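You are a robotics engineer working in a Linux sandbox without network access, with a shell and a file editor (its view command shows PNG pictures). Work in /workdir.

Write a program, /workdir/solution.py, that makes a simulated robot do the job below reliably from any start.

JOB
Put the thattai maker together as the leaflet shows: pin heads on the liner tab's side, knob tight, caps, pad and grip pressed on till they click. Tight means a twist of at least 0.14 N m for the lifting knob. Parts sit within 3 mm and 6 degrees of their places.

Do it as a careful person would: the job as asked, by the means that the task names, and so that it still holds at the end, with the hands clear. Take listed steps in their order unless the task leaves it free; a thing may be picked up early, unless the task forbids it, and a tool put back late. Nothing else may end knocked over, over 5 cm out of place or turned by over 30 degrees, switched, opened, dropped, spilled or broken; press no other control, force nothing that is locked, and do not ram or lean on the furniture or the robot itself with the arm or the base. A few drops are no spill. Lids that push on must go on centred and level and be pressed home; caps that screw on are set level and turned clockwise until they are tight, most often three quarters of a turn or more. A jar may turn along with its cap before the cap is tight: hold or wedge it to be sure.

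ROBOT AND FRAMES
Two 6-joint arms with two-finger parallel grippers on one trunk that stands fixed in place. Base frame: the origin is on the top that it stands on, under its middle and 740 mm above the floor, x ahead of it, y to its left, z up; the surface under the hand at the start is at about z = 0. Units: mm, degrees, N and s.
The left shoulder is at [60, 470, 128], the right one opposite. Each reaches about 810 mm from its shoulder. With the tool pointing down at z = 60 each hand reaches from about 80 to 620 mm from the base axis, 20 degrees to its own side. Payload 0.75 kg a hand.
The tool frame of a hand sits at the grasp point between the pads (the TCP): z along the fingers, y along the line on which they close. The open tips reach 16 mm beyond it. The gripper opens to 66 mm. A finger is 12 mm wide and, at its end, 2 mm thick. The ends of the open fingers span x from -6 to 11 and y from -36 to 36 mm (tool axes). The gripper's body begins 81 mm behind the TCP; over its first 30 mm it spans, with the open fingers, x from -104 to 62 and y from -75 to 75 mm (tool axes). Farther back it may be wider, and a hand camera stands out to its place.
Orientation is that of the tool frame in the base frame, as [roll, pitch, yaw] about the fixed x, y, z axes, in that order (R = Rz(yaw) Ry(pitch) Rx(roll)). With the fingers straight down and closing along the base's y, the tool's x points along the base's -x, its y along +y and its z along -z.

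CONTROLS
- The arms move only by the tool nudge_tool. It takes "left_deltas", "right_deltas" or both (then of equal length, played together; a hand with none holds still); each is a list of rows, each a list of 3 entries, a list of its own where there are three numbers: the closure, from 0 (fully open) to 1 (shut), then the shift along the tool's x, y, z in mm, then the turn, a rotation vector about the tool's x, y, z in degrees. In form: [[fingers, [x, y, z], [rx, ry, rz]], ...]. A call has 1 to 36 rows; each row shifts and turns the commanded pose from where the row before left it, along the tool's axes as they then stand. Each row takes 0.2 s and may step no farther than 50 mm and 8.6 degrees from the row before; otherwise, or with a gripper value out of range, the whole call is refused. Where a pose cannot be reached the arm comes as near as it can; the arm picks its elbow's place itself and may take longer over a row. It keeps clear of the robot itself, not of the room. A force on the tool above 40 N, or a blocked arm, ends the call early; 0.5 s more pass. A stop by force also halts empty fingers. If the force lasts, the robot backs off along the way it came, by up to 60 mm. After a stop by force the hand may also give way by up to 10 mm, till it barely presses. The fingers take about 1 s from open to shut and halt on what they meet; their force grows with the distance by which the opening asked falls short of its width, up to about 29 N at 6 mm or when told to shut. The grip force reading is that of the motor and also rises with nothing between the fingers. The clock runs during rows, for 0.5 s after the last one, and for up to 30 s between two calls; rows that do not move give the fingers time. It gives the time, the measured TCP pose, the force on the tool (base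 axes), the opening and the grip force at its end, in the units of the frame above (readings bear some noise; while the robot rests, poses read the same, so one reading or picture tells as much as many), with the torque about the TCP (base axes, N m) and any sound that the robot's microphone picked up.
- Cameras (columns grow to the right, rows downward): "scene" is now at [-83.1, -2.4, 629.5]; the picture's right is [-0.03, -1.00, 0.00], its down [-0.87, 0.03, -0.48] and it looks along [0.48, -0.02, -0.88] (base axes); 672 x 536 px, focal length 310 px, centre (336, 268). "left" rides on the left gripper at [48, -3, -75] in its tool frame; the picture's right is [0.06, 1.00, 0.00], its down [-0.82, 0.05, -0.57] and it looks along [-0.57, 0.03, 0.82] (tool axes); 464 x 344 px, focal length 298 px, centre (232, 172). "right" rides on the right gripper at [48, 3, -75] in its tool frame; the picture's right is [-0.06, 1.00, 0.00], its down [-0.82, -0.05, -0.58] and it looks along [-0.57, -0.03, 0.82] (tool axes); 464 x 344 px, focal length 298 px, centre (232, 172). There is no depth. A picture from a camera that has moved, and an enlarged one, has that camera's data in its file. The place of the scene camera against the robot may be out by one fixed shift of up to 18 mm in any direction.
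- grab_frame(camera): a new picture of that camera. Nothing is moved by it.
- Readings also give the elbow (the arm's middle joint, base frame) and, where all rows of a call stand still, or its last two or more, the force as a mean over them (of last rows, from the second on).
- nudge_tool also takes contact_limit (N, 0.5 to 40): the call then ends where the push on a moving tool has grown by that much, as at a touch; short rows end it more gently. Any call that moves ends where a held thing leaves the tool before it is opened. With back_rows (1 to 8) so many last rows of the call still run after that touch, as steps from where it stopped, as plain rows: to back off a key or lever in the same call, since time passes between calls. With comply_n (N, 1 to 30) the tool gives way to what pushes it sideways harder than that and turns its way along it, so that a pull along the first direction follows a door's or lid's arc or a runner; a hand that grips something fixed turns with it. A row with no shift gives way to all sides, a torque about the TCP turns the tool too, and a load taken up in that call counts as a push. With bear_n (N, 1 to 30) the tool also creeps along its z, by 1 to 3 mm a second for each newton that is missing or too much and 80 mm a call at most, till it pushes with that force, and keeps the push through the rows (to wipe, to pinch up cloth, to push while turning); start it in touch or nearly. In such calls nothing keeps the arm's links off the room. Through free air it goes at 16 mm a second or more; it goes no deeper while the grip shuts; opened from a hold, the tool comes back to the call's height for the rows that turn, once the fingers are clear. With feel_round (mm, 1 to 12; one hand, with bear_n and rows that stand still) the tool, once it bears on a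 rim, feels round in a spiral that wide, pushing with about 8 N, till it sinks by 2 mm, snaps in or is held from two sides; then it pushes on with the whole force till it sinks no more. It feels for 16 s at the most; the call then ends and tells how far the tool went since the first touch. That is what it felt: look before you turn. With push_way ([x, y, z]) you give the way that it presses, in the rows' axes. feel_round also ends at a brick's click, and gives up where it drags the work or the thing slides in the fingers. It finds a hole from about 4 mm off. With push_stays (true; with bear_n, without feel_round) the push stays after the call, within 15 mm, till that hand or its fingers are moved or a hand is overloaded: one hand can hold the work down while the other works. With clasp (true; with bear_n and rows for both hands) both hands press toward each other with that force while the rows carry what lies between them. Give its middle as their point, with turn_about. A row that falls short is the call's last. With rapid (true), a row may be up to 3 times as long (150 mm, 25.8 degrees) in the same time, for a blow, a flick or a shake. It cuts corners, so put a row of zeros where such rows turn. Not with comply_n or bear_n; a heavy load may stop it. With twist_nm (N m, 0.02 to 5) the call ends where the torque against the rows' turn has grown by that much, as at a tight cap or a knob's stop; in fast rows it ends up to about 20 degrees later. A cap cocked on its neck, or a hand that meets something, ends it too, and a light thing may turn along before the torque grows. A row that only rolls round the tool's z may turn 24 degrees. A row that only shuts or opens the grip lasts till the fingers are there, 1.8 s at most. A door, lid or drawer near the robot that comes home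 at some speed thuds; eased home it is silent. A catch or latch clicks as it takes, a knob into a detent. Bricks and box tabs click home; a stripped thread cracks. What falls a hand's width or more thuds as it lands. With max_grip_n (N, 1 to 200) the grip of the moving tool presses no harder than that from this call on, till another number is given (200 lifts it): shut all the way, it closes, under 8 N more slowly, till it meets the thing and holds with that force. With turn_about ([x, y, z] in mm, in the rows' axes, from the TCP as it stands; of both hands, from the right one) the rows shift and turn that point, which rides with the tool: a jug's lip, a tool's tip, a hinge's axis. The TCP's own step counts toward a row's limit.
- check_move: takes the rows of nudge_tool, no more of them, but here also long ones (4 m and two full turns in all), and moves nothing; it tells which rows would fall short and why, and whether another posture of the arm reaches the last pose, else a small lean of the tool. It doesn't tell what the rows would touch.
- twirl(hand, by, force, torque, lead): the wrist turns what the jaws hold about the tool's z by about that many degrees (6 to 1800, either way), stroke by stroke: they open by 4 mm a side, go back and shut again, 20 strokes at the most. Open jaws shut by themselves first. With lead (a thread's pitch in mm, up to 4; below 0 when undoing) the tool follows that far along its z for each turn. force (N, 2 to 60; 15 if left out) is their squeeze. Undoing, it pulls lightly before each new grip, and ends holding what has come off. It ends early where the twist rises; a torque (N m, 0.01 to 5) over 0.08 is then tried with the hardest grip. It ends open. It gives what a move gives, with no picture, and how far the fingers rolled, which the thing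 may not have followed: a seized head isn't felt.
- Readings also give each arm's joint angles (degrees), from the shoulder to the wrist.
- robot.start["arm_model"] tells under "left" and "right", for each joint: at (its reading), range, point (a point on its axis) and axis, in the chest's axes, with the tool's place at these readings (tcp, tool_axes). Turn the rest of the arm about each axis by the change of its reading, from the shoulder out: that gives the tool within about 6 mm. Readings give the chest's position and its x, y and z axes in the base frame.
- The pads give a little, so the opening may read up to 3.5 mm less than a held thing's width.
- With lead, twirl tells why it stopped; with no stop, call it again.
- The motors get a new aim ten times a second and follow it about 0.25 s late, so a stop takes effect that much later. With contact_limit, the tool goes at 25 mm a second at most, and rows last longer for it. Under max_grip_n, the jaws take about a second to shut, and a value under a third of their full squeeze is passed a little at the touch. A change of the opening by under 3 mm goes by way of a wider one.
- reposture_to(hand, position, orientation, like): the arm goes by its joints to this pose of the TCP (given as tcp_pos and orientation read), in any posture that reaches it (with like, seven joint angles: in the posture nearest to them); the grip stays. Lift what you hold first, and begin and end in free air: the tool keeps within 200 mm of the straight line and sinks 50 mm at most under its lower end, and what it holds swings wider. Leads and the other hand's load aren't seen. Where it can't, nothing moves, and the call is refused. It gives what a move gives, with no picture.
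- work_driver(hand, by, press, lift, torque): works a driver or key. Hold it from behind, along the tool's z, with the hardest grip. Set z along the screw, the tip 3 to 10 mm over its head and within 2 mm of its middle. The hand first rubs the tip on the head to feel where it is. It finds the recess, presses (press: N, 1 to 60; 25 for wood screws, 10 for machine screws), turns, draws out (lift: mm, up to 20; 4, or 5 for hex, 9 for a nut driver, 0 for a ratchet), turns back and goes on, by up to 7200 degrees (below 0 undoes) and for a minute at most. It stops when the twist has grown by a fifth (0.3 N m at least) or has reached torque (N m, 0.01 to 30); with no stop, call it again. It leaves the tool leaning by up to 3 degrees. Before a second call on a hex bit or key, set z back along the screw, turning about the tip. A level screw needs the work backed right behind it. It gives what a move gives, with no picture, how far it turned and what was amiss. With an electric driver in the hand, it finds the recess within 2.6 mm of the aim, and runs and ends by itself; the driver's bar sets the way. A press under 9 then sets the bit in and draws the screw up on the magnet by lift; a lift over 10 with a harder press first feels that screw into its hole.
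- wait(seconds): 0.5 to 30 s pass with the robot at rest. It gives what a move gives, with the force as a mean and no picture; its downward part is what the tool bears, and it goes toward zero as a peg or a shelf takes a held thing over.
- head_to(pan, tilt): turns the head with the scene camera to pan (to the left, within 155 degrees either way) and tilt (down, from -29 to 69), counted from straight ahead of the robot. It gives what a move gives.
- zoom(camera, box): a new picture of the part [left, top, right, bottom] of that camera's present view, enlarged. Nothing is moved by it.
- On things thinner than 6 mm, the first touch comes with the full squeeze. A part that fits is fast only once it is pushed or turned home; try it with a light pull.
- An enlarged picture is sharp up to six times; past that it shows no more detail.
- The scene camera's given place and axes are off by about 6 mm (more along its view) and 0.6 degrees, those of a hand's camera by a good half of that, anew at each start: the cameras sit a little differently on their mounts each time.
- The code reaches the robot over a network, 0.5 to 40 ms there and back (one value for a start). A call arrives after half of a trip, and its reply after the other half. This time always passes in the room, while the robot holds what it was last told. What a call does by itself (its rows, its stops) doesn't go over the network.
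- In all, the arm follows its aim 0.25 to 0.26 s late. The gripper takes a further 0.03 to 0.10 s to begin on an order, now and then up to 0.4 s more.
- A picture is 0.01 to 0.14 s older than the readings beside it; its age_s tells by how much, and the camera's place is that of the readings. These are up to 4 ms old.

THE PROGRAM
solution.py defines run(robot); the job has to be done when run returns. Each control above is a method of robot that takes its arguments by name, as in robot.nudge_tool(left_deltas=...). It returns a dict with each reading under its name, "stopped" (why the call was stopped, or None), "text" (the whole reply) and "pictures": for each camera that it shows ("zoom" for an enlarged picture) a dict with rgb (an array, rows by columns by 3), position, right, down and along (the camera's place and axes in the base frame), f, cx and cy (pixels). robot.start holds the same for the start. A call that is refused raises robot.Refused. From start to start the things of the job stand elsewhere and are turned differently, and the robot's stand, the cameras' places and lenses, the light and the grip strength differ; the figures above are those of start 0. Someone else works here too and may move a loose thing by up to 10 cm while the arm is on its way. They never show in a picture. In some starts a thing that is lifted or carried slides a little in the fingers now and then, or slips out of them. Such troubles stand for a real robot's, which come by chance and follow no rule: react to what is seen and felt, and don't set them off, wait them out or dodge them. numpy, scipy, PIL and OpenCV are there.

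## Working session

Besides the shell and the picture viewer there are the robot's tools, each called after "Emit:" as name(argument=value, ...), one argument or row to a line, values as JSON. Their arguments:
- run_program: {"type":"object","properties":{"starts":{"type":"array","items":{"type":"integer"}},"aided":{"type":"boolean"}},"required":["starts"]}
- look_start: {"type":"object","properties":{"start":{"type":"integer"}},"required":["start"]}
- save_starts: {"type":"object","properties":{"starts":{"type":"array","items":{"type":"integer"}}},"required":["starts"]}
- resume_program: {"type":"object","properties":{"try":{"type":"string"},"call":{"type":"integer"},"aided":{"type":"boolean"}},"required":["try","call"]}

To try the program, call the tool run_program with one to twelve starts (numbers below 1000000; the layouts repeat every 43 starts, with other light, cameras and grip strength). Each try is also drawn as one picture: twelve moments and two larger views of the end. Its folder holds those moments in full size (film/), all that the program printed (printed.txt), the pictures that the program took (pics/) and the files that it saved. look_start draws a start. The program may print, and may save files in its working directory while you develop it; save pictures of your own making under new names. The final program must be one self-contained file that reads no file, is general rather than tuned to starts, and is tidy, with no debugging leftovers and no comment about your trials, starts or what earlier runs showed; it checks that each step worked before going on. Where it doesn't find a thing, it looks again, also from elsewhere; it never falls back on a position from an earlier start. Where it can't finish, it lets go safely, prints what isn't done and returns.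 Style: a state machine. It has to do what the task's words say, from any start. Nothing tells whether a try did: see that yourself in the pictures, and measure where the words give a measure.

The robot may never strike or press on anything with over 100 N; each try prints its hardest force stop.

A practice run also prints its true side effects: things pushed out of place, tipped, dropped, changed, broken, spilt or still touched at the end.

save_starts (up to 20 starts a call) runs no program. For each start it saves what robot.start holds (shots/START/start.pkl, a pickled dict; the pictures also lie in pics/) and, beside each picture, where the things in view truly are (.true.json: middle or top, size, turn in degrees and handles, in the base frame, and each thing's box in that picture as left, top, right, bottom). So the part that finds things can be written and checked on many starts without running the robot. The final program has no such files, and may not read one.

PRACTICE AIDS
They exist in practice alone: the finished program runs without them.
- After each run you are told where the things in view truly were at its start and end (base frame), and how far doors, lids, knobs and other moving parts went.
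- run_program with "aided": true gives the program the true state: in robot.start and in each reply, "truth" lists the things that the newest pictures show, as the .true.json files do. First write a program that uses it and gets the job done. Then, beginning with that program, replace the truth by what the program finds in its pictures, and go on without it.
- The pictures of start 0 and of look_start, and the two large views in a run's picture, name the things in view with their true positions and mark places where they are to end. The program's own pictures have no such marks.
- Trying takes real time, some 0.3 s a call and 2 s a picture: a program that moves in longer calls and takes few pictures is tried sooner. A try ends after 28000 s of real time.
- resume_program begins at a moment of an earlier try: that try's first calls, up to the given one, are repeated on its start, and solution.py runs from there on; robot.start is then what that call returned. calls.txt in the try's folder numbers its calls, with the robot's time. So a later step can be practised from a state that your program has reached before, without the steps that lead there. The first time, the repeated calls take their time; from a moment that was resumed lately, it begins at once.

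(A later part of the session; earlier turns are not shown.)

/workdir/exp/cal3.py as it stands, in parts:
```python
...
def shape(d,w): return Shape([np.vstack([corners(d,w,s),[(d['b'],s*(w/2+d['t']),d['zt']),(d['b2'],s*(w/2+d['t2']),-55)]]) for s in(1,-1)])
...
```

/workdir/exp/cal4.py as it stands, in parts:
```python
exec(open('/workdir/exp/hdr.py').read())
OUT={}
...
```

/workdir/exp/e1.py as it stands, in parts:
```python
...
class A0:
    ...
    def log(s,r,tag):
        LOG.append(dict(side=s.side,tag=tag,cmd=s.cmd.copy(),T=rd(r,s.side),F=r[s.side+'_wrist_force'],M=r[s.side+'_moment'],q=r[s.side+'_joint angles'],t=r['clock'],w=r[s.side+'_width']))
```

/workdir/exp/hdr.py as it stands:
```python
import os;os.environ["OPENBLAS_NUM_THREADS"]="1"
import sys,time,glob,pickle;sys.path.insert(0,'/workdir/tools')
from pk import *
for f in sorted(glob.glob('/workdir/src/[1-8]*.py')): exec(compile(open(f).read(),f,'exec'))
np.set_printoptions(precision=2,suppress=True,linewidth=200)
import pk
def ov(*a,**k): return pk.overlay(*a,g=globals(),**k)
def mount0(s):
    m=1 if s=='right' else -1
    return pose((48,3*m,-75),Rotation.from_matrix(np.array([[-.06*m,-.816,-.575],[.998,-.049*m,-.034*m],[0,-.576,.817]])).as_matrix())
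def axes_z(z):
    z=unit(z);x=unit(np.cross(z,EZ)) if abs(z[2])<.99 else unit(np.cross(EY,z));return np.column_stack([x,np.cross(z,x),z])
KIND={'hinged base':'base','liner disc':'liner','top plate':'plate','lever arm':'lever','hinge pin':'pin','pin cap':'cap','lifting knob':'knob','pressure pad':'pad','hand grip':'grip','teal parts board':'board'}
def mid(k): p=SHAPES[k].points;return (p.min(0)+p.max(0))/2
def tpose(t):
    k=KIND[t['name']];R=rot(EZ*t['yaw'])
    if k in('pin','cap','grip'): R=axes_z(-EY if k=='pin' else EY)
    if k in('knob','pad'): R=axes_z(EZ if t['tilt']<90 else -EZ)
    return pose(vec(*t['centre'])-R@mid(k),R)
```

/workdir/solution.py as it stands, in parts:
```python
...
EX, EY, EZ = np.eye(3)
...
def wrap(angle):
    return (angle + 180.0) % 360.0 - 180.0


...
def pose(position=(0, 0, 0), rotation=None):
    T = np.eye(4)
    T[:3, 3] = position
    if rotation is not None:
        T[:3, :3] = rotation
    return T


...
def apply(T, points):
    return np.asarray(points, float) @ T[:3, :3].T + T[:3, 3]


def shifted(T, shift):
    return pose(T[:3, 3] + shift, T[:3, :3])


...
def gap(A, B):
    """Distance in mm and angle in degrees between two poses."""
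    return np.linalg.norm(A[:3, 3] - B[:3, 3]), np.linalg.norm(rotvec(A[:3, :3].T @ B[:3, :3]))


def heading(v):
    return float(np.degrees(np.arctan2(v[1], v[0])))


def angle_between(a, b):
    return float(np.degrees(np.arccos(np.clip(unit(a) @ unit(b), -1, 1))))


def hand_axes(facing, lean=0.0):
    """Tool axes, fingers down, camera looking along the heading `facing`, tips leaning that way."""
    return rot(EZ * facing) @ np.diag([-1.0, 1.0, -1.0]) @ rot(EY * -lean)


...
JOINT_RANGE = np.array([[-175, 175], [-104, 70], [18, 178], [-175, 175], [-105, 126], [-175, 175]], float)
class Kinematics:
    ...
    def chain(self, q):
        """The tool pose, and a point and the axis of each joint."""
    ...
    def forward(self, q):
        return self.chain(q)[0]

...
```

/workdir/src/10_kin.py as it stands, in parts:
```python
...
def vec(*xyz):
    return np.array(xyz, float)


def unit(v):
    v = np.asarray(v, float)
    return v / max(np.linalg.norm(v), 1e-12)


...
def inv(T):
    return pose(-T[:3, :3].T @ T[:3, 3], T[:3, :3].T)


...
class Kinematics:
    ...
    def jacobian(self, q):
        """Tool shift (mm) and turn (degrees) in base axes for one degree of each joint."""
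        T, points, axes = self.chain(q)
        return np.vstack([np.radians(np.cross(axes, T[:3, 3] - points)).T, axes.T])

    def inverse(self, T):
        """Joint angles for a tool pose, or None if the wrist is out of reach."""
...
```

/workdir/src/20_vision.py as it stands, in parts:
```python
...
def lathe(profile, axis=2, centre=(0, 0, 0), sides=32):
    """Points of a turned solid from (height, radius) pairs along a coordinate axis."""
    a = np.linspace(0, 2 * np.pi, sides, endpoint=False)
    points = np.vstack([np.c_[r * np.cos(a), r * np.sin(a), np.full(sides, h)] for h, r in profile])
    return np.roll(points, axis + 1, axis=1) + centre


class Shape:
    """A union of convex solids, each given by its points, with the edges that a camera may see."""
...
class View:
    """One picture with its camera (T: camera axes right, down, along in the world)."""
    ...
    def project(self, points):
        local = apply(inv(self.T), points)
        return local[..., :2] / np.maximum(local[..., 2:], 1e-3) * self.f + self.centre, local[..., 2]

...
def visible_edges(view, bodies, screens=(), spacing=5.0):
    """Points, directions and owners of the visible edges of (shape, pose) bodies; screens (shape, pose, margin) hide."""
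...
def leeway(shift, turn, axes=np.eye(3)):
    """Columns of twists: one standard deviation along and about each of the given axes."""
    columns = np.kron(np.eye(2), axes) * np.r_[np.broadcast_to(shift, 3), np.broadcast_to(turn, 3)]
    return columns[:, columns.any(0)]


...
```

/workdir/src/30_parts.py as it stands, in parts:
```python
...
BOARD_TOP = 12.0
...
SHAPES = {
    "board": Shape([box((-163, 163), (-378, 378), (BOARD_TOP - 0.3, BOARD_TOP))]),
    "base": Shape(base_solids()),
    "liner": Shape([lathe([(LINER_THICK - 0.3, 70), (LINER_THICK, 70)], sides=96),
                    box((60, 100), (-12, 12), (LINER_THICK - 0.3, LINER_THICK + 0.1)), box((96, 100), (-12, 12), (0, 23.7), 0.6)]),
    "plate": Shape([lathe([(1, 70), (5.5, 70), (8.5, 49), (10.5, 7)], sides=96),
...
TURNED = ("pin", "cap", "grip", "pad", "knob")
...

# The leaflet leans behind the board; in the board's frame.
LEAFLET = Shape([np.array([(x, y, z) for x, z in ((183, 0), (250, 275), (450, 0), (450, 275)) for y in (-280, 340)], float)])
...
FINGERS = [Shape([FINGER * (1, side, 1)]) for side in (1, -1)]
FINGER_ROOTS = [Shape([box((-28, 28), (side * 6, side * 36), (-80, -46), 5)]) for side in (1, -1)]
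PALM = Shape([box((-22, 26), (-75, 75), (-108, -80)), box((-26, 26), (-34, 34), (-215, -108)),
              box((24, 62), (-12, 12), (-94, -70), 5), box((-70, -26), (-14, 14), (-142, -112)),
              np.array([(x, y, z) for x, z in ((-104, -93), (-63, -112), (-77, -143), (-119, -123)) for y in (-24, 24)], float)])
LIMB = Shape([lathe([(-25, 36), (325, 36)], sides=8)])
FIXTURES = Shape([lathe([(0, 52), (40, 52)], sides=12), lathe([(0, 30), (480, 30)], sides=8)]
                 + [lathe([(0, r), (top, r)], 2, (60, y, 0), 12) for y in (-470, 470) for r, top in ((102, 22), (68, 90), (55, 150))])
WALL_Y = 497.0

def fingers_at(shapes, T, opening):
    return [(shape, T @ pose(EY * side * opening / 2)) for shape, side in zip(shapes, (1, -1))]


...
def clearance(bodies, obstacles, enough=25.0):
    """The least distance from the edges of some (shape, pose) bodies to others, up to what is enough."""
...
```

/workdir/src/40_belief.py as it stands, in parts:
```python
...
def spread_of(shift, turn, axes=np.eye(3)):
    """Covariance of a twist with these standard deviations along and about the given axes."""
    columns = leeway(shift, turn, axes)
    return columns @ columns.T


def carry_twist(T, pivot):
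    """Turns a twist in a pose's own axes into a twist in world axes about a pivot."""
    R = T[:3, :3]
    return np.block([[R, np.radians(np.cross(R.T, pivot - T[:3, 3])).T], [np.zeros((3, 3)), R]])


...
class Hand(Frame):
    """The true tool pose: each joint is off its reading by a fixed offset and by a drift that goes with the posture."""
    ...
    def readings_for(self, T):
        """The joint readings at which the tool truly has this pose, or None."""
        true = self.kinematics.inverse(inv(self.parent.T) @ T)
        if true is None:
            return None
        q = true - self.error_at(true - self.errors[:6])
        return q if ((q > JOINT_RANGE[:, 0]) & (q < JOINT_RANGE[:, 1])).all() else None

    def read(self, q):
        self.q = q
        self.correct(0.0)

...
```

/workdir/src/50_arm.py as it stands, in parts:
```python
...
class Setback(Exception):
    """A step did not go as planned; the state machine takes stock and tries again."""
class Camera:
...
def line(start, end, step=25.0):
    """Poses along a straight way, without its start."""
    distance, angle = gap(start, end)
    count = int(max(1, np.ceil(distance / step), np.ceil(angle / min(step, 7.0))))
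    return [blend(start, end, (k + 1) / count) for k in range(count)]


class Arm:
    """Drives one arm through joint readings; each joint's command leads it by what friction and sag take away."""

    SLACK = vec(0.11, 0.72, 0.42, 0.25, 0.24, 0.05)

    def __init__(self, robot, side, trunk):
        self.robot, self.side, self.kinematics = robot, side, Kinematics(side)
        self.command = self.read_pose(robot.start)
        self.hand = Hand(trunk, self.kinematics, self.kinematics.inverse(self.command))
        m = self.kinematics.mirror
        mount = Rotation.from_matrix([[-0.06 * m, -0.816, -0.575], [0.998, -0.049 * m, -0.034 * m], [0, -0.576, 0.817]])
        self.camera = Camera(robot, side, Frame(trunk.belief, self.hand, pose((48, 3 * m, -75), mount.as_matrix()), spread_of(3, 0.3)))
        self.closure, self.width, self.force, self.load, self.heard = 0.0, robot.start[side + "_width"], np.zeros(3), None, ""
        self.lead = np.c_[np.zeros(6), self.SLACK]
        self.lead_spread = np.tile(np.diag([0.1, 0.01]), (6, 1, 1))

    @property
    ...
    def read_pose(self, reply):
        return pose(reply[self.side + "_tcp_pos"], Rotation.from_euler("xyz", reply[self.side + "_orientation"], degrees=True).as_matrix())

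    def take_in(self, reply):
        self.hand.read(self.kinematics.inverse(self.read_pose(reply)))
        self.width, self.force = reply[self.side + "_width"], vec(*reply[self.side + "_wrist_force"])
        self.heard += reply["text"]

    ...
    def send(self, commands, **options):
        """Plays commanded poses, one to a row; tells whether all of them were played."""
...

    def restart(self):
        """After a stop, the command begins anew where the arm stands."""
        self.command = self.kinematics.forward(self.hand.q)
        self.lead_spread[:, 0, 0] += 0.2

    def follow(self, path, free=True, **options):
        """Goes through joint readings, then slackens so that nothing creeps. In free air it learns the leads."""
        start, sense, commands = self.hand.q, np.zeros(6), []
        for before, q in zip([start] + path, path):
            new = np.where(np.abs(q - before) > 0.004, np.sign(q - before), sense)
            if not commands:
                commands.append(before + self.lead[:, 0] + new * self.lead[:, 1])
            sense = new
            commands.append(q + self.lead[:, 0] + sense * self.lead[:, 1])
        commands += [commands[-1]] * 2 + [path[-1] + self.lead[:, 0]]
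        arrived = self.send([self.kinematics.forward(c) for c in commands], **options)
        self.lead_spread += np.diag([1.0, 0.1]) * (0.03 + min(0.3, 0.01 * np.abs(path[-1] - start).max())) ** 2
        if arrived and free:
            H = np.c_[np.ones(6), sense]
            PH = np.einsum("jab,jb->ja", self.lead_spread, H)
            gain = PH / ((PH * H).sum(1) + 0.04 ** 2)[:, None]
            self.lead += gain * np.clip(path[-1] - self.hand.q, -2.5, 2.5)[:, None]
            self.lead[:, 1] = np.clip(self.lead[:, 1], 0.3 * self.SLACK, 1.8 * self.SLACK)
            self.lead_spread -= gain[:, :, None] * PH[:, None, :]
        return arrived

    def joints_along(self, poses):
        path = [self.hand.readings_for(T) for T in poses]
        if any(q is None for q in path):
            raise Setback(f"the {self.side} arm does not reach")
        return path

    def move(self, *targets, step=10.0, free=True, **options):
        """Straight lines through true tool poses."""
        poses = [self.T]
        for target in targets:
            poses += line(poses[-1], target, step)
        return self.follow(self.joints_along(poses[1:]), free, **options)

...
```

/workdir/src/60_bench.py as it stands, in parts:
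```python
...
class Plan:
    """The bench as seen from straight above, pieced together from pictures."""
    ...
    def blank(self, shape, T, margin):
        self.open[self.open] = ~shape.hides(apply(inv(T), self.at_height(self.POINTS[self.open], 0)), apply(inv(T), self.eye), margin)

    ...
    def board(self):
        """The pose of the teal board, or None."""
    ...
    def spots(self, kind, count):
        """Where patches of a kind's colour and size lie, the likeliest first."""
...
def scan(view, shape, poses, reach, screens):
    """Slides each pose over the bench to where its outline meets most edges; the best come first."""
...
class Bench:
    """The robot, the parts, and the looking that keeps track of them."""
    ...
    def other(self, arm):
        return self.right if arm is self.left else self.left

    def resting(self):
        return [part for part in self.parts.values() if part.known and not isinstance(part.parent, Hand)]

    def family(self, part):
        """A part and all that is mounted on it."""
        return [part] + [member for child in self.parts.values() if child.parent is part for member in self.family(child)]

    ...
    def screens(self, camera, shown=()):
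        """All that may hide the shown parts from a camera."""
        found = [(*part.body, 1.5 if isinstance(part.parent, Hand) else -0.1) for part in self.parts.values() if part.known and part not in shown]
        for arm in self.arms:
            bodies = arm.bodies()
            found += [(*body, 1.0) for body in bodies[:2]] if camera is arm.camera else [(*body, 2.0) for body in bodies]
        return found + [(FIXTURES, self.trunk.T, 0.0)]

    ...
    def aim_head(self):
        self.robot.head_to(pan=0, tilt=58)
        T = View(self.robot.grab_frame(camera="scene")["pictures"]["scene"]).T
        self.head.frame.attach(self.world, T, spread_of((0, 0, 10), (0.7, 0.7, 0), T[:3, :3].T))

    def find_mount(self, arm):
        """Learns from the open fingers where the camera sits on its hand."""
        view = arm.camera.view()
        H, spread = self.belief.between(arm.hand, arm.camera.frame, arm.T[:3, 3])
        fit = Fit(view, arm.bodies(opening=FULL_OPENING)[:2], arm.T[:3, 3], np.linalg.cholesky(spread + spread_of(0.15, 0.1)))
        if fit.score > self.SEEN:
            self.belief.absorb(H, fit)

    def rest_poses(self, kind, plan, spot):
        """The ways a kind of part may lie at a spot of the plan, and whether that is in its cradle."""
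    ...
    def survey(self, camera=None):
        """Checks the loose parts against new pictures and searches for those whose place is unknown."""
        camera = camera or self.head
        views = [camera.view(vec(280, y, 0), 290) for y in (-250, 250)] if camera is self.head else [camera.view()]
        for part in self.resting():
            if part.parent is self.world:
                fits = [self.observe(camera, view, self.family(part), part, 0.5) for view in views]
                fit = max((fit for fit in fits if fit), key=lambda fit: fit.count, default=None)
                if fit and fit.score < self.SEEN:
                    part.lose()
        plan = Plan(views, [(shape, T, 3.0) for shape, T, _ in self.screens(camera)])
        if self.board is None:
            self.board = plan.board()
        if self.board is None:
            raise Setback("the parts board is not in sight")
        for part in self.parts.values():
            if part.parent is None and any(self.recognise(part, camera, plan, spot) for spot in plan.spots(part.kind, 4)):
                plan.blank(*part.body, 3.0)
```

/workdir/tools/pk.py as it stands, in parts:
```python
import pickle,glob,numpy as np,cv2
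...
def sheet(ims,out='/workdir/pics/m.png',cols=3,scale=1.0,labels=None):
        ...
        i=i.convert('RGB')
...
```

```bash
cd /workdir && python3 - <<'E'
s=open('src/30_parts.py').read()
s=s.replace('''    "board": Shape([box((-163, 163), (-378, 378), (BOARD_TOP - 0.3, BOARD_TOP))]),
''','')
s=s.replace('''# The leaflet leans''','''BOARD = Shape([box((-165, 165), (-380, 380), (-30, BOARD_TOP))])
TABLE = Shape([box((-300, 900), (-900, 900), (-200, 0))])

# The leaflet leans''')
s=s.replace("WALL_Y = 497.0","WALL = Shape([box((-300, 900), (545, 800), (-100, 900))])\nELBOW_LIMIT = 497.0")
open('src/30_parts.py','w').write(s)
E
cat > src/70_moves.py <<'E'


# ---------------------------------------------------------------- getting about

def joint_line(start, end):
    """Joint waypoints, eased in and out."""
    count = int(np.ceil(max(np.abs(end - start)[:3].sum() / 4.0, np.abs(end - start).max() / 5.0, 1)))
    shares = np.arange(1, count + 1) / count
    return [start + (end - start) * (s - 0.6 * np.sin(2 * np.pi * s) / (2 * np.pi)) for s in shares]


class Mover(Bench):
    def room(self, arm, q, opening=None, ignore=(), alone=False):
        """The clearance of an arm and its load in a posture, up to 25 mm."""
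        T, joints = arm.hand.chain(q)
        if joints[2, 1] > ELBOW_LIMIT:
            return -1.0
        bodies = arm.bodies(q, opening)
        hand = bodies[:5] + ([(arm.load.shape, T @ arm.load.local)] if arm.load and arm.load not in ignore else [])
        things = [part.body for part in self.resting() if part not in ignore] + [(s, self.trunk.T) for s in (FIXTURES, WALL)]
        things += [(TABLE, np.eye(4))] + ([] if self.board is None else [(BOARD, self.board), (LEAFLET, self.board)])
        least = clearance(hand, things)
        return least if alone else min(least, clearance(hand + bodies[5:], self.other(arm).bodies()))

    def strain(self, arm, T):
        """How awkward a tool pose is for an arm: 0 at ease, infinite out of reach."""
        q = arm.hand.readings_for(T)
        if q is None or arm.hand.chain(q)[1][2, 1] > ELBOW_LIMIT:
            return np.inf
        margins = np.minimum(q - JOINT_RANGE[:, 0], JOINT_RANGE[:, 1] - q)
        return float((np.maximum(0, 1 - margins / 20) ** 2).sum())

    def route(self, arm, target, ignore=()):
        """A clear way to a tool pose through the joints, over the top if need be; or None."""
        start, goal = arm.hand.q, arm.hand.readings_for(target)
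        if goal is None:
            return None
        ends = [self.room(arm, q, ignore=ignore) for q in (start, goal)]
        if ends[1] < 3:
            return None
        needed = min(15.0, min(ends) - 2)
        low = min(arm.T[2, 3], target[2, 3])
        for height in (low, low + 40, low + 80, low + 130, low + 190):
            up, down = ([arm.hand.readings_for(U) for U in line(T, shifted(T, EZ * (height - T[2, 3])))] if height > T[2, 3] + 5 else []
                        for T in (arm.T, target))
            up, down = [start] + [q for q in up if q is not None], [q for q in down[::-1] if q is not None] + [goal]
            for drawn_in in (0, 1):
                via = (up[-1] + down[0]) / 2
                via[1:3] = np.clip(via[1] - 20, -10, None), via[2] + 12
                middle = joint_line(up[-1], via) + joint_line(via, down[0]) if drawn_in else joint_line(up[-1], down[0])
                path = up[1:] + middle + down[1:]
                if all(self.room(arm, q, ignore=ignore) >= needed for q in path):
                    return path
        return None

    def travel(self, arm, target, ignore=()):
        path = self.route(arm, target, ignore)
        if path is None and not self.parked(self.other(arm)):
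            self.park(self.other(arm))
            path = self.route(arm, target, ignore)
        if path is None:
            raise Setback(f"there is no clear way for the {arm.side} arm")
        if not arm.follow(path):
            raise Setback(f"the {arm.side} arm was stopped on its way")

    def parking(self, arm):
        m = arm.kinematics.mirror
        return pose((330, -15 - 435 * m, 250), hand_axes(20 * m))

    def parked(self, arm):
        return gap(arm.T, self.parking(arm))[0] < 40

    def park(self, arm):
        if not self.parked(arm):
            path = self.route(arm, self.parking(arm))
            if path is None or not arm.follow(path):
                raise Setback(f"the {arm.side} arm cannot get out of the way")

    def look(self, camera, centre=None, radius=None, parts=(), bearings=False):
        """Takes a picture and fits the given parts, each with what it carries; gives their fits.
        With bearings, the camera first finds itself from all that lies in view."""
        view = camera.view(centre, radius)
        if view is None:
            return [None] * len(parts)
        if bearings:
            self.observe(camera, view, self.resting(), self.world, 0.6)
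        return [self.observe(camera, view, self.family(part), part) for part in parts]

    def calibrate(self, arm):
        """Learns an arm's joint errors by looking at the parts from a few sides."""
        m, good = arm.kinematics.mirror, 0
        for x, y, facing, lean in ((-20, 170, 90, 0), (-60, 150, 20, -10), (40, 190, 150, 0), (-60, 260, 70, 15), (0, 110, 110, -10)):
            target = pose(apply(self.board, (x, -m * y, 170)), hand_axes(m * facing, lean))
            if good < 3 and self.strain(arm, target) < 1:
                self.travel(arm, target)
                view = arm.camera.view()
                fits = [self.observe(arm.camera, view, self.resting(), self.world, slack) for slack in (2.0, 0.6)]
                good += bool(fits[1] and fits[1].score > 0.55)
        self.park(arm)
        if good < 2:
            raise Setback(f"the {arm.side} hand's camera does not find the parts")
E
mkdir -p dev && cat > dev/log.py <<'E'

# ---- DEV
import time,pickle,os,traceback
np.set_printoptions(precision=2,suppress=True,linewidth=200)
_LOG=open('log.txt','w');_ST=dict(n=0,clock=0,truth={},k=0)
def dbg(*a):
    print(f"[{_ST['n']} {_ST['clock']:.0f}s]",*a,file=_LOG);_LOG.flush()
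class Spy:
    def __init__(s,r): s._r=r;s.start=r.start;s.Refused=r.Refused
    def __getattr__(s,k):
        f=getattr(s._r,k)
        def g(**kw):
            _ST['n']+=1
            r=f(**kw);_ST['clock']=r.get('clock',_ST['clock'])
            if 'truth' in r and r['truth']: _ST['truth']=r['truth']
            if k not in('zoom','grab_frame'):
                t=[l for l in r['text'].split('\n') if l and not l.startswith(('clock','left_','right_','chest','head '))]
                t=' '.join(t)
                if r['stopped'] or k not in('nudge_tool','wait','head_to') or len(t)>_ST.get('quiet',40): dbg('  >>',k,'stopped=',r['stopped'],t[:400])
            return r
        return g
def ovl(view,bodies,screens,flip):
    im=view.rgb.copy()
    im=(255*(im/255.)**.75).astype(np.uint8)
    X=visible_edges(view,bodies,screens,4.0)[0]
    for u,v in np.rint(view.project(X)[0]).astype(int): im[v,u]=(255,0,255)
    return im[::-1,::-1] if flip else im
_obs=Bench.observe
def observe(self,camera,view,parts,anchor,slack=.12,**k):
    t=time.process_time();fit=_obs(self,camera,view,parts,anchor,slack,**k)
    name='all' if anchor is self.world else parts[0].kind
    if fit is None: dbg('   obs',camera.name,name,'none');return fit
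    dbg('   obs',camera.name,name,f'{fit.score:.2f} n{fit.count}',fit.freedom@fit.amounts,f'a{np.linalg.norm(fit.amounts):.1f} {time.process_time()-t:.1f}s')
    view.T=camera.frame.T
    with open('views.pkl','ab') as f: pickle.dump(dict(n=_ST['n'],cam=camera.name,T=view.T,f=view.f,c=view.centre,name=name,score=fit.score,bodies=[(p.kind,p.T) for p in self.parts.values() if p.known],hands=[(a.T,a.width) for a in self.arms],vn=view.n),f)
    return fit
Bench.observe=observe
_view=Camera.view
def view(self,*a,**k):
    v=_view(self,*a,**k)
    if v is not None: v.n=_ST['n']
    return v
Camera.view=view
_follow=Arm.follow
def follow(self,path,free=True,**k):
    ok=_follow(self,path,free,**k);A=self.kinematics.forward(path[-1]);B=self.kinematics.forward(self.hand.q)
    dbg('   mv',self.side[0],len(path),'' if free else 'C',self.T[:3,3].round(1),'err',B[:3,3]-A[:3,3],'dq',self.hand.q-path[-1],'F',self.force,'w',self.width,'' if ok else 'STOP')
    return ok
Arm.follow=follow
KIND={'hinged base':'base','liner disc':'liner','top plate':'plate','lever arm':'lever','hinge pin':'pin','pin cap':'cap','lifting knob':'knob','pressure pad':'pad','hand grip':'grip','teal parts board':'board'}
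def desc(p):
    T=p.T
    return f"{p.middle.round(1)} "+(f"tilt {angle_between(T[:3,2],EZ):.0f} hd {heading(T[:3,2]):.0f}" if p.kind in TURNED else f"yaw {heading(T[:3,0]):.1f} tilt {angle_between(T[:3,2],EZ):.1f}")
E
cat > tools/build.sh <<'E'
#!/bin/bash
# build.sh [dev files...]
cd /workdir
cat src/*.py "$@" > solution.py
python3 -m py_compile solution.py && rm -rf __pycache__ && wc -l solution.py
E
chmod +x tools/build.sh
cat > tools/show.py <<'E'
# show.py rundir n1 n2 ... [-s scale] [-c cols] [-H] : overlays of the belief on pictures
exec(open('/workdir/exp/hdr.py').read())
a=sys.argv[1:];sc=.8;cols=3;H='-H' in a;raw='-R' in a
a=[x for x in a if x not in('-H','-R')]
for k in('-s','-c'):
    if k in a:
        i=a.index(k);v=float(a[i+1]);del a[i:i+2]
        if k=='-s': sc=v
        else: cols=int(v)
ims=[];lab=[]
for x in a:
    if not x.isdigit():
        d=glob.glob('/workdir/runs/'+x)[0];V={}
        with open(d+'/views.pkl','rb') as f:
            while True:
                try: e=pickle.load(f);V[e['vn']]=e
                except EOFError: break
        continue
    n=int(x);fn=glob.glob(f'{d}/pics/{n:03d}_*.png')
    if not fn: print('no pic',n);continue
    im=np.array(Image.open(fn[0]).convert('RGB'));e=V.get(n)
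    s=sc*672/im.shape[1];hand=im.shape[1]<600
    big=cv2.resize((255*(im/255.)**.7).astype(np.uint8),None,fx=s,fy=s,interpolation=cv2.INTER_AREA if s<1 else cv2.INTER_CUBIC)
    if e and not raw:
        v=View(dict(rgb=im,f=e['f'],cx=e['c'][0]+.5,cy=e['c'][1]+.5,right=EX,down=EY,along=EZ),e['T'])
        hb=[b for T,w in e['hands'] for b in fingers_at(FINGERS,T,w)+(fingers_at(FINGER_ROOTS,T,w)+[(PALM,T)] if np.linalg.norm(T[:3,3]-e['T'][:3,3])>100 else [])]
        for B,S,c in (([(SHAPES[k],T) for k,T in e['bodies']],[(*b,0) for b in hb],(255,0,255)),(hb if H else [],[],(0,255,0))):
            for p in v.project(visible_edges(v,B,S,3.5/s)[0])[0]:
                u,w=np.round((p+.5)*s-.5).astype(int);big[w,u]=c
    ims.append(big[::-1,::-1] if hand else big);lab.append(f"{n} {e['cam']} {e['name']} {e['score']:.2f}" if e else n)
sheet(ims,cols=cols,labels=lab)
E
cat > dev/t1.py <<'E'
def run(robot):
    robot=Spy(robot);J=Mover(robot)
    for a in J.arms: J.park(a)
    J.aim_head();tr=_ST['truth']
    t=time.process_time();J.survey();dbg('survey time',time.process_time()-t)
    off=[];out=[]
    for n,p in J.parts.items():
        c=[t for t in tr if KIND.get(t['name'])==p.kind]
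        if not p.known: out.append(f'{n} MISSING');continue
        t=min(c,key=lambda t:np.linalg.norm(p.middle-t['centre']));off.append((n,p,t,p.middle-t['centre']))
    m=np.median([o[3] for o in off],0)
    for n,p,t,d in off:
        dbg(n,desc(p),'| d',d-m,t['yaw'],t['tilt'])
        bad=np.abs(d-m).max()>6 or (p.kind in('base','liner','plate') and abs(wrap(heading(p.T[:3,0])-t['yaw']))>3) or (p.kind!='lever' and abs(angle_between(p.T[:3,2],EZ)-t['tilt'])>4)
        if p.kind in('cap','grip') and p.T[1,2]<.9 or p.kind=='pin' and p.T[1,2]>-.9 or p.kind=='lever' and p.T[1,1]>-.9: bad=True
        if bad: out.append(f"{n} {desc(p)} d {d-m} {t['yaw']} {t['tilt']}")
    dbg('RESULT',out)
    for a in J.arms:
        J.find_mount(a);J.calibrate(a);dbg('cal',a.hand.errors,a.camera.frame.local[:3,3])
E
tools/build.sh dev/log.py dev/t1.py
```

```text
1180 solution.py
```

Emit:
run_program(
  starts=[27,1],
  aided=true,
)

```text
start 27: the program ran to its end; ended at 84 s after 37 calls; force stops 0; side effects: none; picture: runs/012_start27/film.png
truly, at the start (base frame, mm): hinged base middle [310.0, -42.0, 47.0], turned -90.0 degrees; liner disc middle [370.0, -307.0, 24.0], turned -90.0 degrees; top plate middle [362.0, 214.0, 23.0], turned -90.0 degrees; lever arm middle [240.0, -282.0, 32.0], turned 180.0 degrees; hinge pin middle [170.0, -232.0, 32.0], turned 89.0 degrees; hinge pin middle [170.0, -342.0, 32.0], turned 89.0 degrees; pressure pad middle [364.0, 90.0, 19.0], turned -112.0 degrees; lifting knob middle [83.0, 228.0, 14.0], turned -90.0 degrees; hand grip middle [172.0, 195.0, 34.0], turned -90.0 degrees; pin cap middle [217.0, 78.0, 32.0], turned -90.0 degrees; pin cap middle [162.0, 78.0, 32.0], turned -90.0 degrees; teal parts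 board middle [291.0, -41.0, 16.0], turned -90.0 degrees; thattai maker leaflet middle [603.0, 65.0, 133.0], turned -85.0 degrees
truly, at the end (base frame, mm): hinged base middle [310.0, -42.0, 47.0], turned -90.0 degrees; liner disc middle [370.0, -307.0, 24.0], turned -90.0 degrees; top plate middle [362.0, 214.0, 23.0], turned -90.0 degrees; lever arm middle [240.0, -282.0, 32.0], turned 180.0 degrees; hinge pin middle [170.0, -232.0, 32.0], turned 89.0 degrees; hinge pin middle [170.0, -342.0, 32.0], turned 89.0 degrees; pressure pad middle [364.0, 90.0, 19.0], turned -112.0 degrees; lifting knob middle [83.0, 228.0, 14.0], turned -90.0 degrees; hand grip middle [172.0, 195.0, 34.0], turned -90.0 degrees; pin cap middle [217.0, 78.0, 32.0], turned -90.0 degrees; pin cap middle [162.0, 78.0, 32.0], turned -90.0 degrees; checked cloth middle [599.0, -399.0, 16.0], its own corners [[633.0, -364.0, 1.0], [575.0, -300.0, 3.0], [542.0, -469.0, 7.0], [697.0, -483.0, 1.0]], 29% lying open

start 1: the program ran to its end; ended at 78 s after 36 calls; force stops 0; side effects: none; picture: runs/012_start1/film.png
truly, at the start (base frame, mm): hinged base middle [300.0, -1.0, 47.0], turned 69.0 degrees; liner disc middle [441.0, -249.0, 24.0], turned -89.0 degrees; top plate middle [425.0, 272.0, 23.0], turned -89.0 degrees; lever arm middle [310.0, -226.0, 32.0], turned -179.0 degrees; hinge pin middle [240.0, -177.0, 32.0], turned 90.0 degrees; hinge pin middle [241.0, -287.0, 32.0], turned 90.0 degrees; pressure pad middle [179.0, 343.0, 12.0], turned 51.0 degrees; lifting knob middle [508.0, 96.0, 26.0], turned -59.0 degrees; hand grip middle [235.0, 250.0, 34.0], turned -90.0 degrees; pin cap middle [282.0, 134.0, 32.0], turned -89.0 degrees; pin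 cap middle [227.0, 133.0, 32.0], turned -89.0 degrees; checked cloth middle [649.0, -399.0, 16.0], its own corners [[683.0, -364.0, 1.0], [625.0, -300.0, 3.0], [592.0, -469.0, 7.0], [747.0, -483.0, 1.0]], 29% lying open; teal parts board middle [358.0, 16.0, 16.0], turned -89.0 degrees
truly, at the end (base frame, mm): hinged base middle [300.0, -1.0, 47.0], turned 69.0 degrees; liner disc middle [441.0, -249.0, 24.0], turned -89.0 degrees; top plate middle [425.0, 272.0, 23.0], turned -89.0 degrees; lever arm middle [310.0, -226.0, 32.0], turned -179.0 degrees; hinge pin middle [240.0, -177.0, 32.0], turned 90.0 degrees; hinge pin middle [241.0, -287.0, 32.0], turned 90.0 degrees; pressure pad middle [179.0, 343.0, 12.0], turned 51.0 degrees; lifting knob middle [508.0, 96.0, 26.0], turned -59.0 degrees; hand grip middle [235.0, 250.0, 34.0], turned -90.0 degrees; pin cap middle [282.0, 134.0, 32.0], turned -89.0 degrees; pin cap middle [227.0, 133.0, 32.0], turned -89.0 degrees; checked cloth middle [649.0, -399.0, 16.0], its own corners [[683.0, -364.0, 1.0], [625.0, -300.0, 3.0], [592.0, -469.0, 7.0], [747.0, -483.0, 1.0]], 29% lying open
```

```bash
cd /workdir && cut -c1-170 runs/012_start27/log.txt; grep -v 'obs scene' runs/012_start1/log.txt | grep -v ' mv ' | cut -c1-150; wc -l src/*
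```

```text
[1 6s]   >> nudge_tool stopped= None left joints allow a turn about the tool's z of: [160.0, -180.0]
[1 6s]    mv l 23  [329.  420.8 250.2] err [-1.   0.8  0.2] dq [-0.54 -0.41  0.34  0.56 -0.24 -0.31] F [-0.2  0.3 -2. ] w 65.9 
[2 14s]   >> nudge_tool stopped= None right joints allow a turn about the tool's z of: [190.0, -150.0]
[3 15s]   >> nudge_tool stopped= None right joints allow a turn about the tool's z of: [190.0, -150.0]
[3 15s]    mv r 33  [ 328.2 -450.1  248.6] err [-1.8 -0.1 -1.4] dq [-0.74 -0.5   0.73  1.01 -0.45 -0.59] F [-2.6 -0.6 -3.1] w 65.9 
[12 16s]    obs scene liner 0.89 n531 [-4.82  3.21  6.23  0.35 -0.5  -0.02] a1.5 0.1s
[13 16s]    obs scene plate 0.76 n884 [ 0.59  0.28 -0.81  0.02 -0.11 -0.01] a0.5 0.1s
[14 16s]    obs scene lever 0.80 n486 [ 0.28 -0.55 -0.76 -0.02 -0.06  0.38] a0.5 0.2s
[15 16s]    obs scene grip 0.86 n200 [-0.32 -0.25  0.75 -0.    0.01  0.08] a0.3 0.1s
[16 16s]    obs scene pin 0.88 n174 [ 0.6  -0.49 -1.35 -0.01 -0.01  0.17] a0.4 0.1s
[17 16s]    obs scene pin 0.84 n179 [ 0.41 -0.53 -0.94  0.01 -0.01  0.07] a0.3 0.1s
[20 16s]    obs scene pad 0.88 n108 [-1.64 -0.24  2.28  2.06  2.89  0.04] a0.7 0.1s
[21 16s]    obs scene knob 0.59 n126 [-0.86 -1.12  2.94  0.21 -0.07  0.06] a0.5 0.1s
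[21 16s] survey time 16.105688763
[21 16s] liner [ 377.  -302.    23.9] yaw -90.5 tilt 0.0 | d [-0.14  0.05 -0.14] -90.0 0
[21 16s] plate [369.5 218.3  23.2] yaw -90.3 tilt 0.0 | d [ 0.36 -0.66  0.25] -90.0 0
[21 16s] lever [ 246.8 -276.9   32. ] yaw 179.6 tilt 0.0 | d [-0.32  0.14 -0.  ] 180.0 90
[21 16s] grip [179.9 199.9  33.5] tilt 90 hd 90 | d [ 0.79 -0.05 -0.49] -90.0 90
[21 16s] low pin [ 177.3 -226.3   32. ] tilt 90 hd -90 | d [ 0.14  0.72 -0.  ] 89.0 90
[21 16s] high pin [ 176.6 -336.3   32. ] tilt 90 hd -90 | d [-0.56  0.75  0.  ] 89.0 90
[21 16s] pad [370.9  94.8  19.3] tilt 1 hd 120 | d [-0.23 -0.11  0.29] -112.0 0
[21 16s] knob [ 90.9 232.6  14. ] tilt 0 hd -109 | d [ 0.78 -0.3   0.02] -90.0 0
[21 16s] RESULT ['base MISSING', 'low cap MISSING', 'high cap MISSING']
[23 38s]   >> nudge_tool stopped= None left joints allow a turn about the tool's z of: [140.0, -210.0]
[23 38s]    mv l 22  [289.  136.5 166.6] err [-0.29 -1.9  -3.4 ] dq [ 0.56  0.74 -0.35 -0.76  0.19  0.57] F [ 2.9 -4.5  1.2] w 65.9 
[24 38s]    obs left all 0.92 n142 [ -8.59 -18.6   14.61  -3.25  -0.67   0.32] a1.3 0.1s
[24 38s]    obs left all 0.92 n142 [-0.82 -0.3  -1.25 -0.27 -0.24  0.17] a0.6 0.0s
[25 43s]   >> nudge_tool stopped= None left joints allow a turn about the tool's z of: [210.0, -130.0]
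[25 43s]    mv l 15  [248.  119.5 170.7] err [-1.12  0.79  0.62] dq [ 0.1  -0.15  0.09 -0.03  0.2   0.01] F [-1.5  2.2 -0.6] w 65.9 
[26 43s]    obs left all 0.85 n220 [ 0.67 -1.88  1.04 -0.    0.07 -0.27] a0.5 0.1s
[26 43s]    obs left all 0.85 n220 [ 0.29 -0.26  0.19  0.11  0.21 -0.2 ] a0.4 0.1s
[27 51s]   >> nudge_tool stopped= None left joints allow a turn about the tool's z of: [70.0, -270.0]
[27 51s]    mv l 29  [350.2 157.1 173.7] err [ 0.72 -0.77  3.76] dq [-0.02 -0.24 -0.36  0.03  0.06 -0.09] F [0.  0.9 0.4] w 65.9 
[28 51s]    obs left all 0.85 n252 [-0.35  1.59 -0.72  0.42  0.29  0.26] a0.4 0.1s
[28 51s]    obs left all 0.84 n250 [-0.06  0.12 -0.08  0.16  0.09  0.18] a0.4 0.1s
[29 59s]   >> nudge_tool stopped= None left joints allow a turn about the tool's z of: [160.0, -180.0]
[29 59s]    mv l 22  [329.5 420.4 247.4] err [-0.46  0.42 -2.56] dq [-0.6   0.14  0.37  0.73 -0.08 -0.86] F [ 3.9 -0.4  0.9] w 65.9 
[29 59s] cal [-0.7   0.48  0.06 -1.23  2.12 -0.66  0.03 -0.02 -0.02  0.   -0.03 -0.06] [ 43.55  -4.48 -71.67]
[31 64s]   >> nudge_tool stopped= None right joints allow a turn about the tool's z of: [210.0, -130.0]
[31 64s]    mv r 17  [ 288.3 -200.2  169.2] err [ 1.88  1.35 -0.82] dq [ 0.58  0.46 -0.37 -1.21 -0.05  0.42] F [-1.  -1.1 -1.6] w 65.9 
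[32 64s]    obs right all 0.70 n308 [ 1.78 -8.22  2.63  0.69  2.37 -3.15] a1.3 0.1s
[32 64s]    obs right all 0.70 n306 [ 0.3  -0.05  0.36  0.12  0.16 -0.05] a0.4 0.1s
[33 69s]   >> nudge_tool stopped= None right joints allow a turn about the tool's z of: [140.0, -210.0]
[33 69s]    mv r 15  [ 246.3 -181.7  170.2] err [-0.33 -0.48  0.19] dq [ 0.11  0.05 -0.1  -0.2   0.28  0.1 ] F [-0.5 -1.5 -2. ] w 65.9 
[34 69s]    obs right all 0.77 n368 [ 0.11 -1.04 -0.42 -0.21 -0.41 -0.08] a0.3 0.1s
[34 69s]    obs right all 0.78 n369 [ 0.02 -0.28  0.   -0.03 -0.27 -0.05] a0.4 0.1s
[35 77s]   >> nudge_tool stopped= None right joints allow a turn about the tool's z of: [280.0, -60.0]
[35 77s]    mv r 29  [ 344.9 -222.5  170.6] err [-1.34 -0.35  0.61] dq [-0.06 -0.06 -0.03  0.27  0.39 -0.04] F [3.7 3.3 0.4] w 65.9 
[36 77s]    obs right all 0.78 n265 [-0.5   1.76 -1.29  0.21  0.64 -0.06] a0.7 0.1s
[36 77s]    obs right all 0.77 n266 [ 0.09  0.33 -0.32  0.15  0.28 -0.05] a0.6 0.1s
[37 84s]   >> nudge_tool stopped= None right joints allow a turn about the tool's z of: [190.0, -150.0]
[37 84s]    mv r 19  [ 330.6 -450.6  250. ] err [ 0.64 -0.49  0.15] dq [-0.66  0.04 -0.04  0.72 -0.09 -0.79] F [ 1.2 -0.6  1. ] w 65.9 
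[37 84s] cal [ 1.6   0.6  -0.75 -2.37 -0.9  -1.04  0.04 -0.12 -0.02 -0.15  0.05 -0.03] [ 46.91   2.7  -77.38]
[1 4s]   >> nudge_tool stopped= None left joints allow a turn about the tool's z of: [160.0, -180.0]
[2 7s]   >> nudge_tool stopped= None right joints allow a turn about the tool's z of: [190.0, -160.0]
[20 8s] survey time 14.618858478
[20 8s] liner [ 432.5 -264.7   23.9] yaw -90.1 tilt 0.0 | d [-2.91 -1.47 -0.13] -89.0 0
[20 8s] plate [421.4 256.2  23.2] yaw -90.0 tilt 0.0 | d [ 2.01 -1.59  0.25] -89.0 0
[20 8s] lever [ 301.9 -240.2   32. ] yaw 180.0 tilt 0.0 | d [-2.46  0.   -0.02] -179.0 90
[20 8s] grip [232.  236.7  33.5] tilt 90 hd 90 | d [ 2.6   0.93 -0.49] -90.0 90
[20 8s] low pin [ 232.1 -300.4   32. ] tilt 90 hd -90 | d [-3.28  0.8   0.  ] 90.0 90
[20 8s] high pin [ 232.  -190.2   32. ] tilt 90 hd -90 | d [-2.41  0.99 -0.  ] 90.0 90
[20 8s] low cap [276.9 119.7  32. ] tilt 90 hd 90 | d [ 0.56 -0.07  0.  ] -89.0 88
[20 8s] pad [176.4 329.6  13. ] tilt 44 hd 175 | d [3.01 0.74 0.99] 51.0 44
[20 8s] knob [502.4  79.6  26. ] tilt 0 hd -177 | d [ 0.   -2.17  0.01] -59.0 0
[20 8s] RESULT ['base MISSING', 'high cap MISSING']
[22 29s]   >> nudge_tool stopped= None left joints allow a turn about the tool's z of: [130.0, -210.0]
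[23 29s]    obs left all 0.87 n187 [-0.61  6.49 12.1  -3.19  1.71  1.51] a1.9 0.1s
[23 29s]    obs left all 0.84 n184 [ 0.21 -0.27  0.24 -0.48  0.12 -0.08] a0.9 0.1s
[24 34s]   >> nudge_tool stopped= None left joints allow a turn about the tool's z of: [200.0, -140.0]
[25 34s]    obs left all 0.80 n248 [-0.42  0.05  0.03  0.11  0.04 -0.09] a0.1 0.2s
[25 34s]    obs left all 0.80 n246 [-0.15  0.02  0.1   0.06  0.03 -0.08] a0.2 0.1s
[26 42s]   >> nudge_tool stopped= None left joints allow a turn about the tool's z of: [60.0, -280.0]
[27 42s]    obs left all 0.85 n193 [ 1.22 -0.65 -0.58 -0.26  0.09  0.09] a0.4 0.2s
[27 42s]    obs left all 0.84 n194 [ 0.22 -0.13 -0.22 -0.11  0.12  0.03] a0.3 0.2s
[28 50s]   >> nudge_tool stopped= None left joints allow a turn about the tool's z of: [160.0, -180.0]
[28 50s] cal [ 1.55  1.08 -0.75 -3.25  0.86  0.75  0.05 -0.04  0.02 -0.06  0.08  0.01] [ 52.69   0.04 -72.38]
[30 57s]   >> nudge_tool stopped= None right joints allow a turn about the tool's z of: [210.0, -130.0]
[31 57s]    obs right all 0.70 n417 [  8.95 -13.16  -9.83  -3.45   0.68   0.07] a1.6 0.2s
[31 57s]    obs right all 0.69 n425 [ 0.31  0.51 -0.81 -0.46  0.26  0.04] a0.9 0.1s
[32 62s]   >> nudge_tool stopped= None right joints allow a turn about the tool's z of: [140.0, -200.0]
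[33 62s]    obs right all 0.72 n368 [ 0.63 -1.69 -0.06 -0.2  -0.77 -0.02] a0.7 0.1s
[33 62s]    obs right all 0.72 n368 [-0.14 -0.31  0.64 -0.03 -0.37  0.01] a0.8 0.1s
[34 70s]   >> nudge_tool stopped= None right joints allow a turn about the tool's z of: [280.0, -60.0]
[35 70s]    obs right all 0.73 n274 [-0.87  2.36 -1.44  0.08  0.94  0.24] a0.7 0.1s
[35 70s]    obs right all 0.72 n280 [-0.07  0.29 -0.3   0.08  0.42  0.11] a0.6 0.1s
[36 78s]   >> nudge_tool stopped= None right joints allow a turn about the tool's z of: [180.0, -160.0]
[36 78s] cal [ 0.15 -1.07  0.93  1.73 -2.79 -0.62 -0.05 -0.11  0.01 -0.06  0.02 -0.01] [ 46.96   4.68 -77.96]
  124 src/10_kin.py
  251 src/20_vision.py
  106 src/30_parts.py
  150 src/40_belief.py
  140 src/50_arm.py
  236 src/60_bench.py
  101 src/70_moves.py
 1108 total
```

```bash
cd /workdir && cat runs/012_start27/pics/008_zoom.json; ls runs/012_start27/pics | head -12 | tr '\n' ' '; cat > tools/fake.py <<'E'
import json
class Fake:
    """replays scene pictures of a run: zoom gives the stored picture closest to the box"""
    Refused=Exception
    def __init__(s,d,lo=1,hi=10**6):
        s.P=[]
        def load(f):
            j=json.load(open(f));j['rgb']=np.array(Image.open(f[:-4]+'png').convert('RGB'));j['n']=int(f.split('/')[-1].split('_')[0]);return j
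        s.start=pickle.load(open('/workdir/shots/22/start.pkl','rb'))
        for c in('scene','left','right'): s.start['pictures'][c]=load(f'{d}/pics/000_{c}.json')
        for side,m in(('right',1),('left',-1)):
            s.start[side+'_tcp_pos']=[330,-15-435*m,250];s.start[side+'_orientation']=Rotation.from_matrix(hand_axes(20*m)).as_euler('xyz',degrees=True)
        for f in sorted(glob.glob(d+'/pics/*.json')):
            if 'true' in f: continue
            n=int(f.split('/')[-1].split('_')[0])
            if lo<=n<=hi and json.load(open(f))['position'][2]>550: s.P.append(load(f))
        s.f=s.start['pictures']['scene']['f']
    def head_to(s,**k): pass
    def grab_frame(s,camera): return dict(pictures=dict(scene=s.P[0]))
    def zoom(s,camera,box):
        def b(p): k=s.f/p['f'];return np.array([336-p['cx']*k,268-p['cy']*k,336+(672-p['cx'])*k,268+(536-p['cy'])*k])
        p=min(s.P,key=lambda p:np.abs(b(p)-box).sum());s.last=p['n']
        return dict(pictures=dict(zoom=p))
E
cat > /tmp/a.py <<'E'
exec(open('/workdir/exp/hdr.py').read());exec(open('/workdir/tools/fake.py').read())
F=Fake('runs/012_start27');J=Mover(F);J.aim_head()
views=[J.head.view(vec(280,y,0),290) for y in(-250,250)]
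plan=Plan(views,[(s,T,3.) for s,T,_ in J.screens(J.head)]);J.board=plan.board();print(J.board[:3,3],heading(J.board[:3,0]))
for k in('base','cap'): print(k,plan.spots(k,4))
sheet([np.dstack([plan.classes[c]*plan.open*255 for c in cs])[::-1,::-1] for cs in(('orange','metal','black'),('red','brass','blue'))],cols=2)
spot=plan.spots('base',4)[0];v=J.head.view(spot,SHAPES['base'].radius+25)
for poses,c in J.rest_poses('base',plan,spot):
    for T in scan(v,SHAPES['base'],poses,20,[])[:3]:
        print(T[:3,3],heading(T[:3,0]),Fit(v,[(SHAPES['base'],T)],T[:3,3],leeway(5,2)).score)
E
python3 /tmp/a.py
```

```text
{"position": [-78.4, 0.0, 633.6], "right": [0.0005, -1.0, 0.0], "down": [-0.8481, -0.0005, -0.5298], "along": [0.5298, 0.0003, -0.8481], "f": 673.0, "cx": 105.1, "cy": 239.1, "age_s": 0.027}000_left.json 000_left.png 000_right.json 000_right.png 000_scene.json 000_scene.png 007_scene.json 007_scene.png 008_zoom.json 008_zoom.png 009_zoom.json 009_zoom.png [307.85 -31.76   0.  ] -0.48554229736328114
base [array([ 384., -288.,   22.]), array([364., 214.,  22.]), array([564., 220.,  22.]), array([570., -74.,  22.])]
cap [array([556., 232.,  22.])]
[ 376.21 -289.7    12.  ] -90.00000000000001 0.1881665729049057
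[ 386.21 -279.7    12.  ] 180.0 0.20628036184736778
[ 376.21 -292.2    12.  ] -95.0 0.1869672331079316
```

View /workdir/pics/m.png

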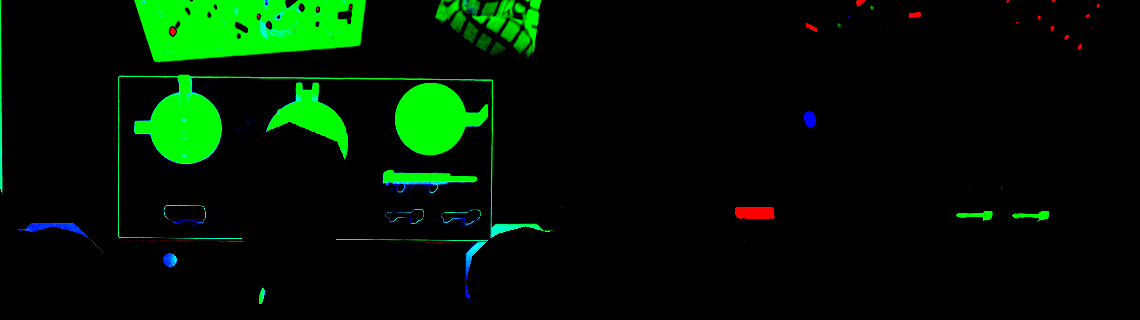

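```bash
cd /workdir && python3 - <<'E'
s=open('src/30_parts.py').read()
s=s.replace("lathe([(0, 30), (480, 30)], sides=8)]","np.vstack([lathe([(0, 28)], 2, at, 8) for at in ((0, 0, 0), (-120, 0, 480))])]")
open('src/30_parts.py','w').write(s)
s=open('src/60_bench.py').read()
s=s.replace("""not in sight")
""","""not in sight")
        plan.blank(LEAFLET, self.board, -15.0)
""")
open('src/60_bench.py','w').write(s)
s=open('src/50_arm.py').read()
a=s.index("    def restart(self):");b=s.index("    def joints_along")
s=s[:a]+'''    def restart(self):
        """After a stop, the command begins anew about where the arm stands."""
        self.command = self.kinematics.forward(self.hand.q)
        self.leads[12:] = self.lead_spread[12:] = self.lead_spread.T[12:] = 0
        A = carry_twist(self.command, np.zeros(3))
        self.lead_spread[12:, 12:] = A @ spread_of(2.0, 0.5) @ A.T

    def lead_terms(self, q, sense):
        """How sag, friction and a mismatch of the commanded pose add up to each joint's lead."""
        mismatch = np.linalg.solve(self.kinematics.jacobian(q), carry_twist(np.eye(4), self.kinematics.forward(q)[:3, 3]))
        return np.hstack([np.eye(6), np.diag(sense), mismatch])

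    def follow(self, path, free=True, **options):
        """Goes through joint readings, then slackens so that nothing creeps. In free air it learns the leads."""
        start = self.hand.q
        senses = [np.clip((q - before) / 0.02, -1, 1) for before, q in zip([start] + path, path)]
        stages = [(start, senses[0])] + list(zip(path, senses)) + [(path[-1], senses[-1])] * 2 + [(path[-1], np.zeros(6))]
        arrived = self.send([self.kinematics.forward(q + self.lead_terms(q, sense) @ self.leads) for q, sense in stages], **options)
        self.unsettle(0.02 + min(0.2, 0.008 * np.abs(path[-1] - start).max()))
        if arrived and free:
            H = self.lead_terms(path[-1], senses[-1])
            gain = self.lead_spread @ H.T @ np.linalg.inv(H @ self.lead_spread @ H.T + np.diag(self.JITTER ** 2))
            self.leads += gain @ np.clip(path[-1] - self.hand.q, -2.5, 2.5)
            self.leads[6:12] = np.clip(self.leads[6:12], 0.3 * self.SLACK, 1.8 * self.SLACK)
            self.lead_spread -= gain @ H @ self.lead_spread
        return arrived

    def unsettle(self, degrees):
        """Sag and friction may have changed by about this much."""
        self.lead_spread[:12, :12] += np.diag(np.repeat([degrees, 0.3 * degrees], 6) ** 2)

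'''+s[b:]
s=s.replace('''        self.lead = np.c_[np.zeros(6), self.SLACK]
        self.lead_spread = np.tile(np.diag([0.1, 0.01]), (6, 1, 1))
''','''        self.leads, self.lead_spread = np.r_[np.zeros(6), self.SLACK, np.zeros(6)], np.zeros((18, 18))
        self.unsettle(0.25)
        self.restart()
''').replace('''0.24, 0.05)
''','''0.24, 0.05)
    JITTER = vec(0.03, 0.05, 0.07, 0.1, 0.1, 0.1)
''').replace('''        self.command = self.read_pose(robot.start)
        self.hand = Hand(trunk, self.kinematics, self.kinematics.inverse(self.command))''','''        self.hand = Hand(trunk, self.kinematics, self.kinematics.inverse(self.read_pose(robot.start)))''')
open('src/50_arm.py','w').write(s)
s=open('dev/log.py').read()
s=s.replace("'chest','head '))]","'chest','head ','left joints allow','right joints allow'))]").replace("_ST.get('quiet',40)","0")
open('dev/log.py','w').write(s)
E
cat > dev/t2.py <<'E'
def run(robot):
    robot=Spy(robot);J=Mover(robot)
    for a in J.arms: J.park(a)
    J.aim_head();J.survey()
    dbg([n for n,p in J.parts.items() if not p.known])
    a=J.right;J.find_mount(a);J.calibrate(a)
    T=pose(apply(J.base.T,(60,60,70)),hand_axes(90,20));J.travel(a,T)
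    rng=np.random.default_rng(0)
    def chk():
        v=a.camera.view();B=[p.body for p in J.resting()];C=a.T
        F=Fit(v,B,C[:3,3],leeway(3,1),J.screens(a.camera,J.resting()))
        dbg('      true-read',-F.freedom@F.amounts,'true-target',(inv(F.motion)@C)[:3,3]-T[:3,3])
    J.look(a.camera,bearings=True)
    for d in (0,1,1,1,2,2,2,.5,.5,.5,5,5,5,20,20):
        T=shifted(T,unit(rng.normal(size=3))*d)
        a.move(T);chk()
    for k in range(2):
        a.take_in(robot.wait(seconds=5));chk()
E
tools/build.sh dev/log.py dev/t2.py
```

```text
1186 solution.py
```

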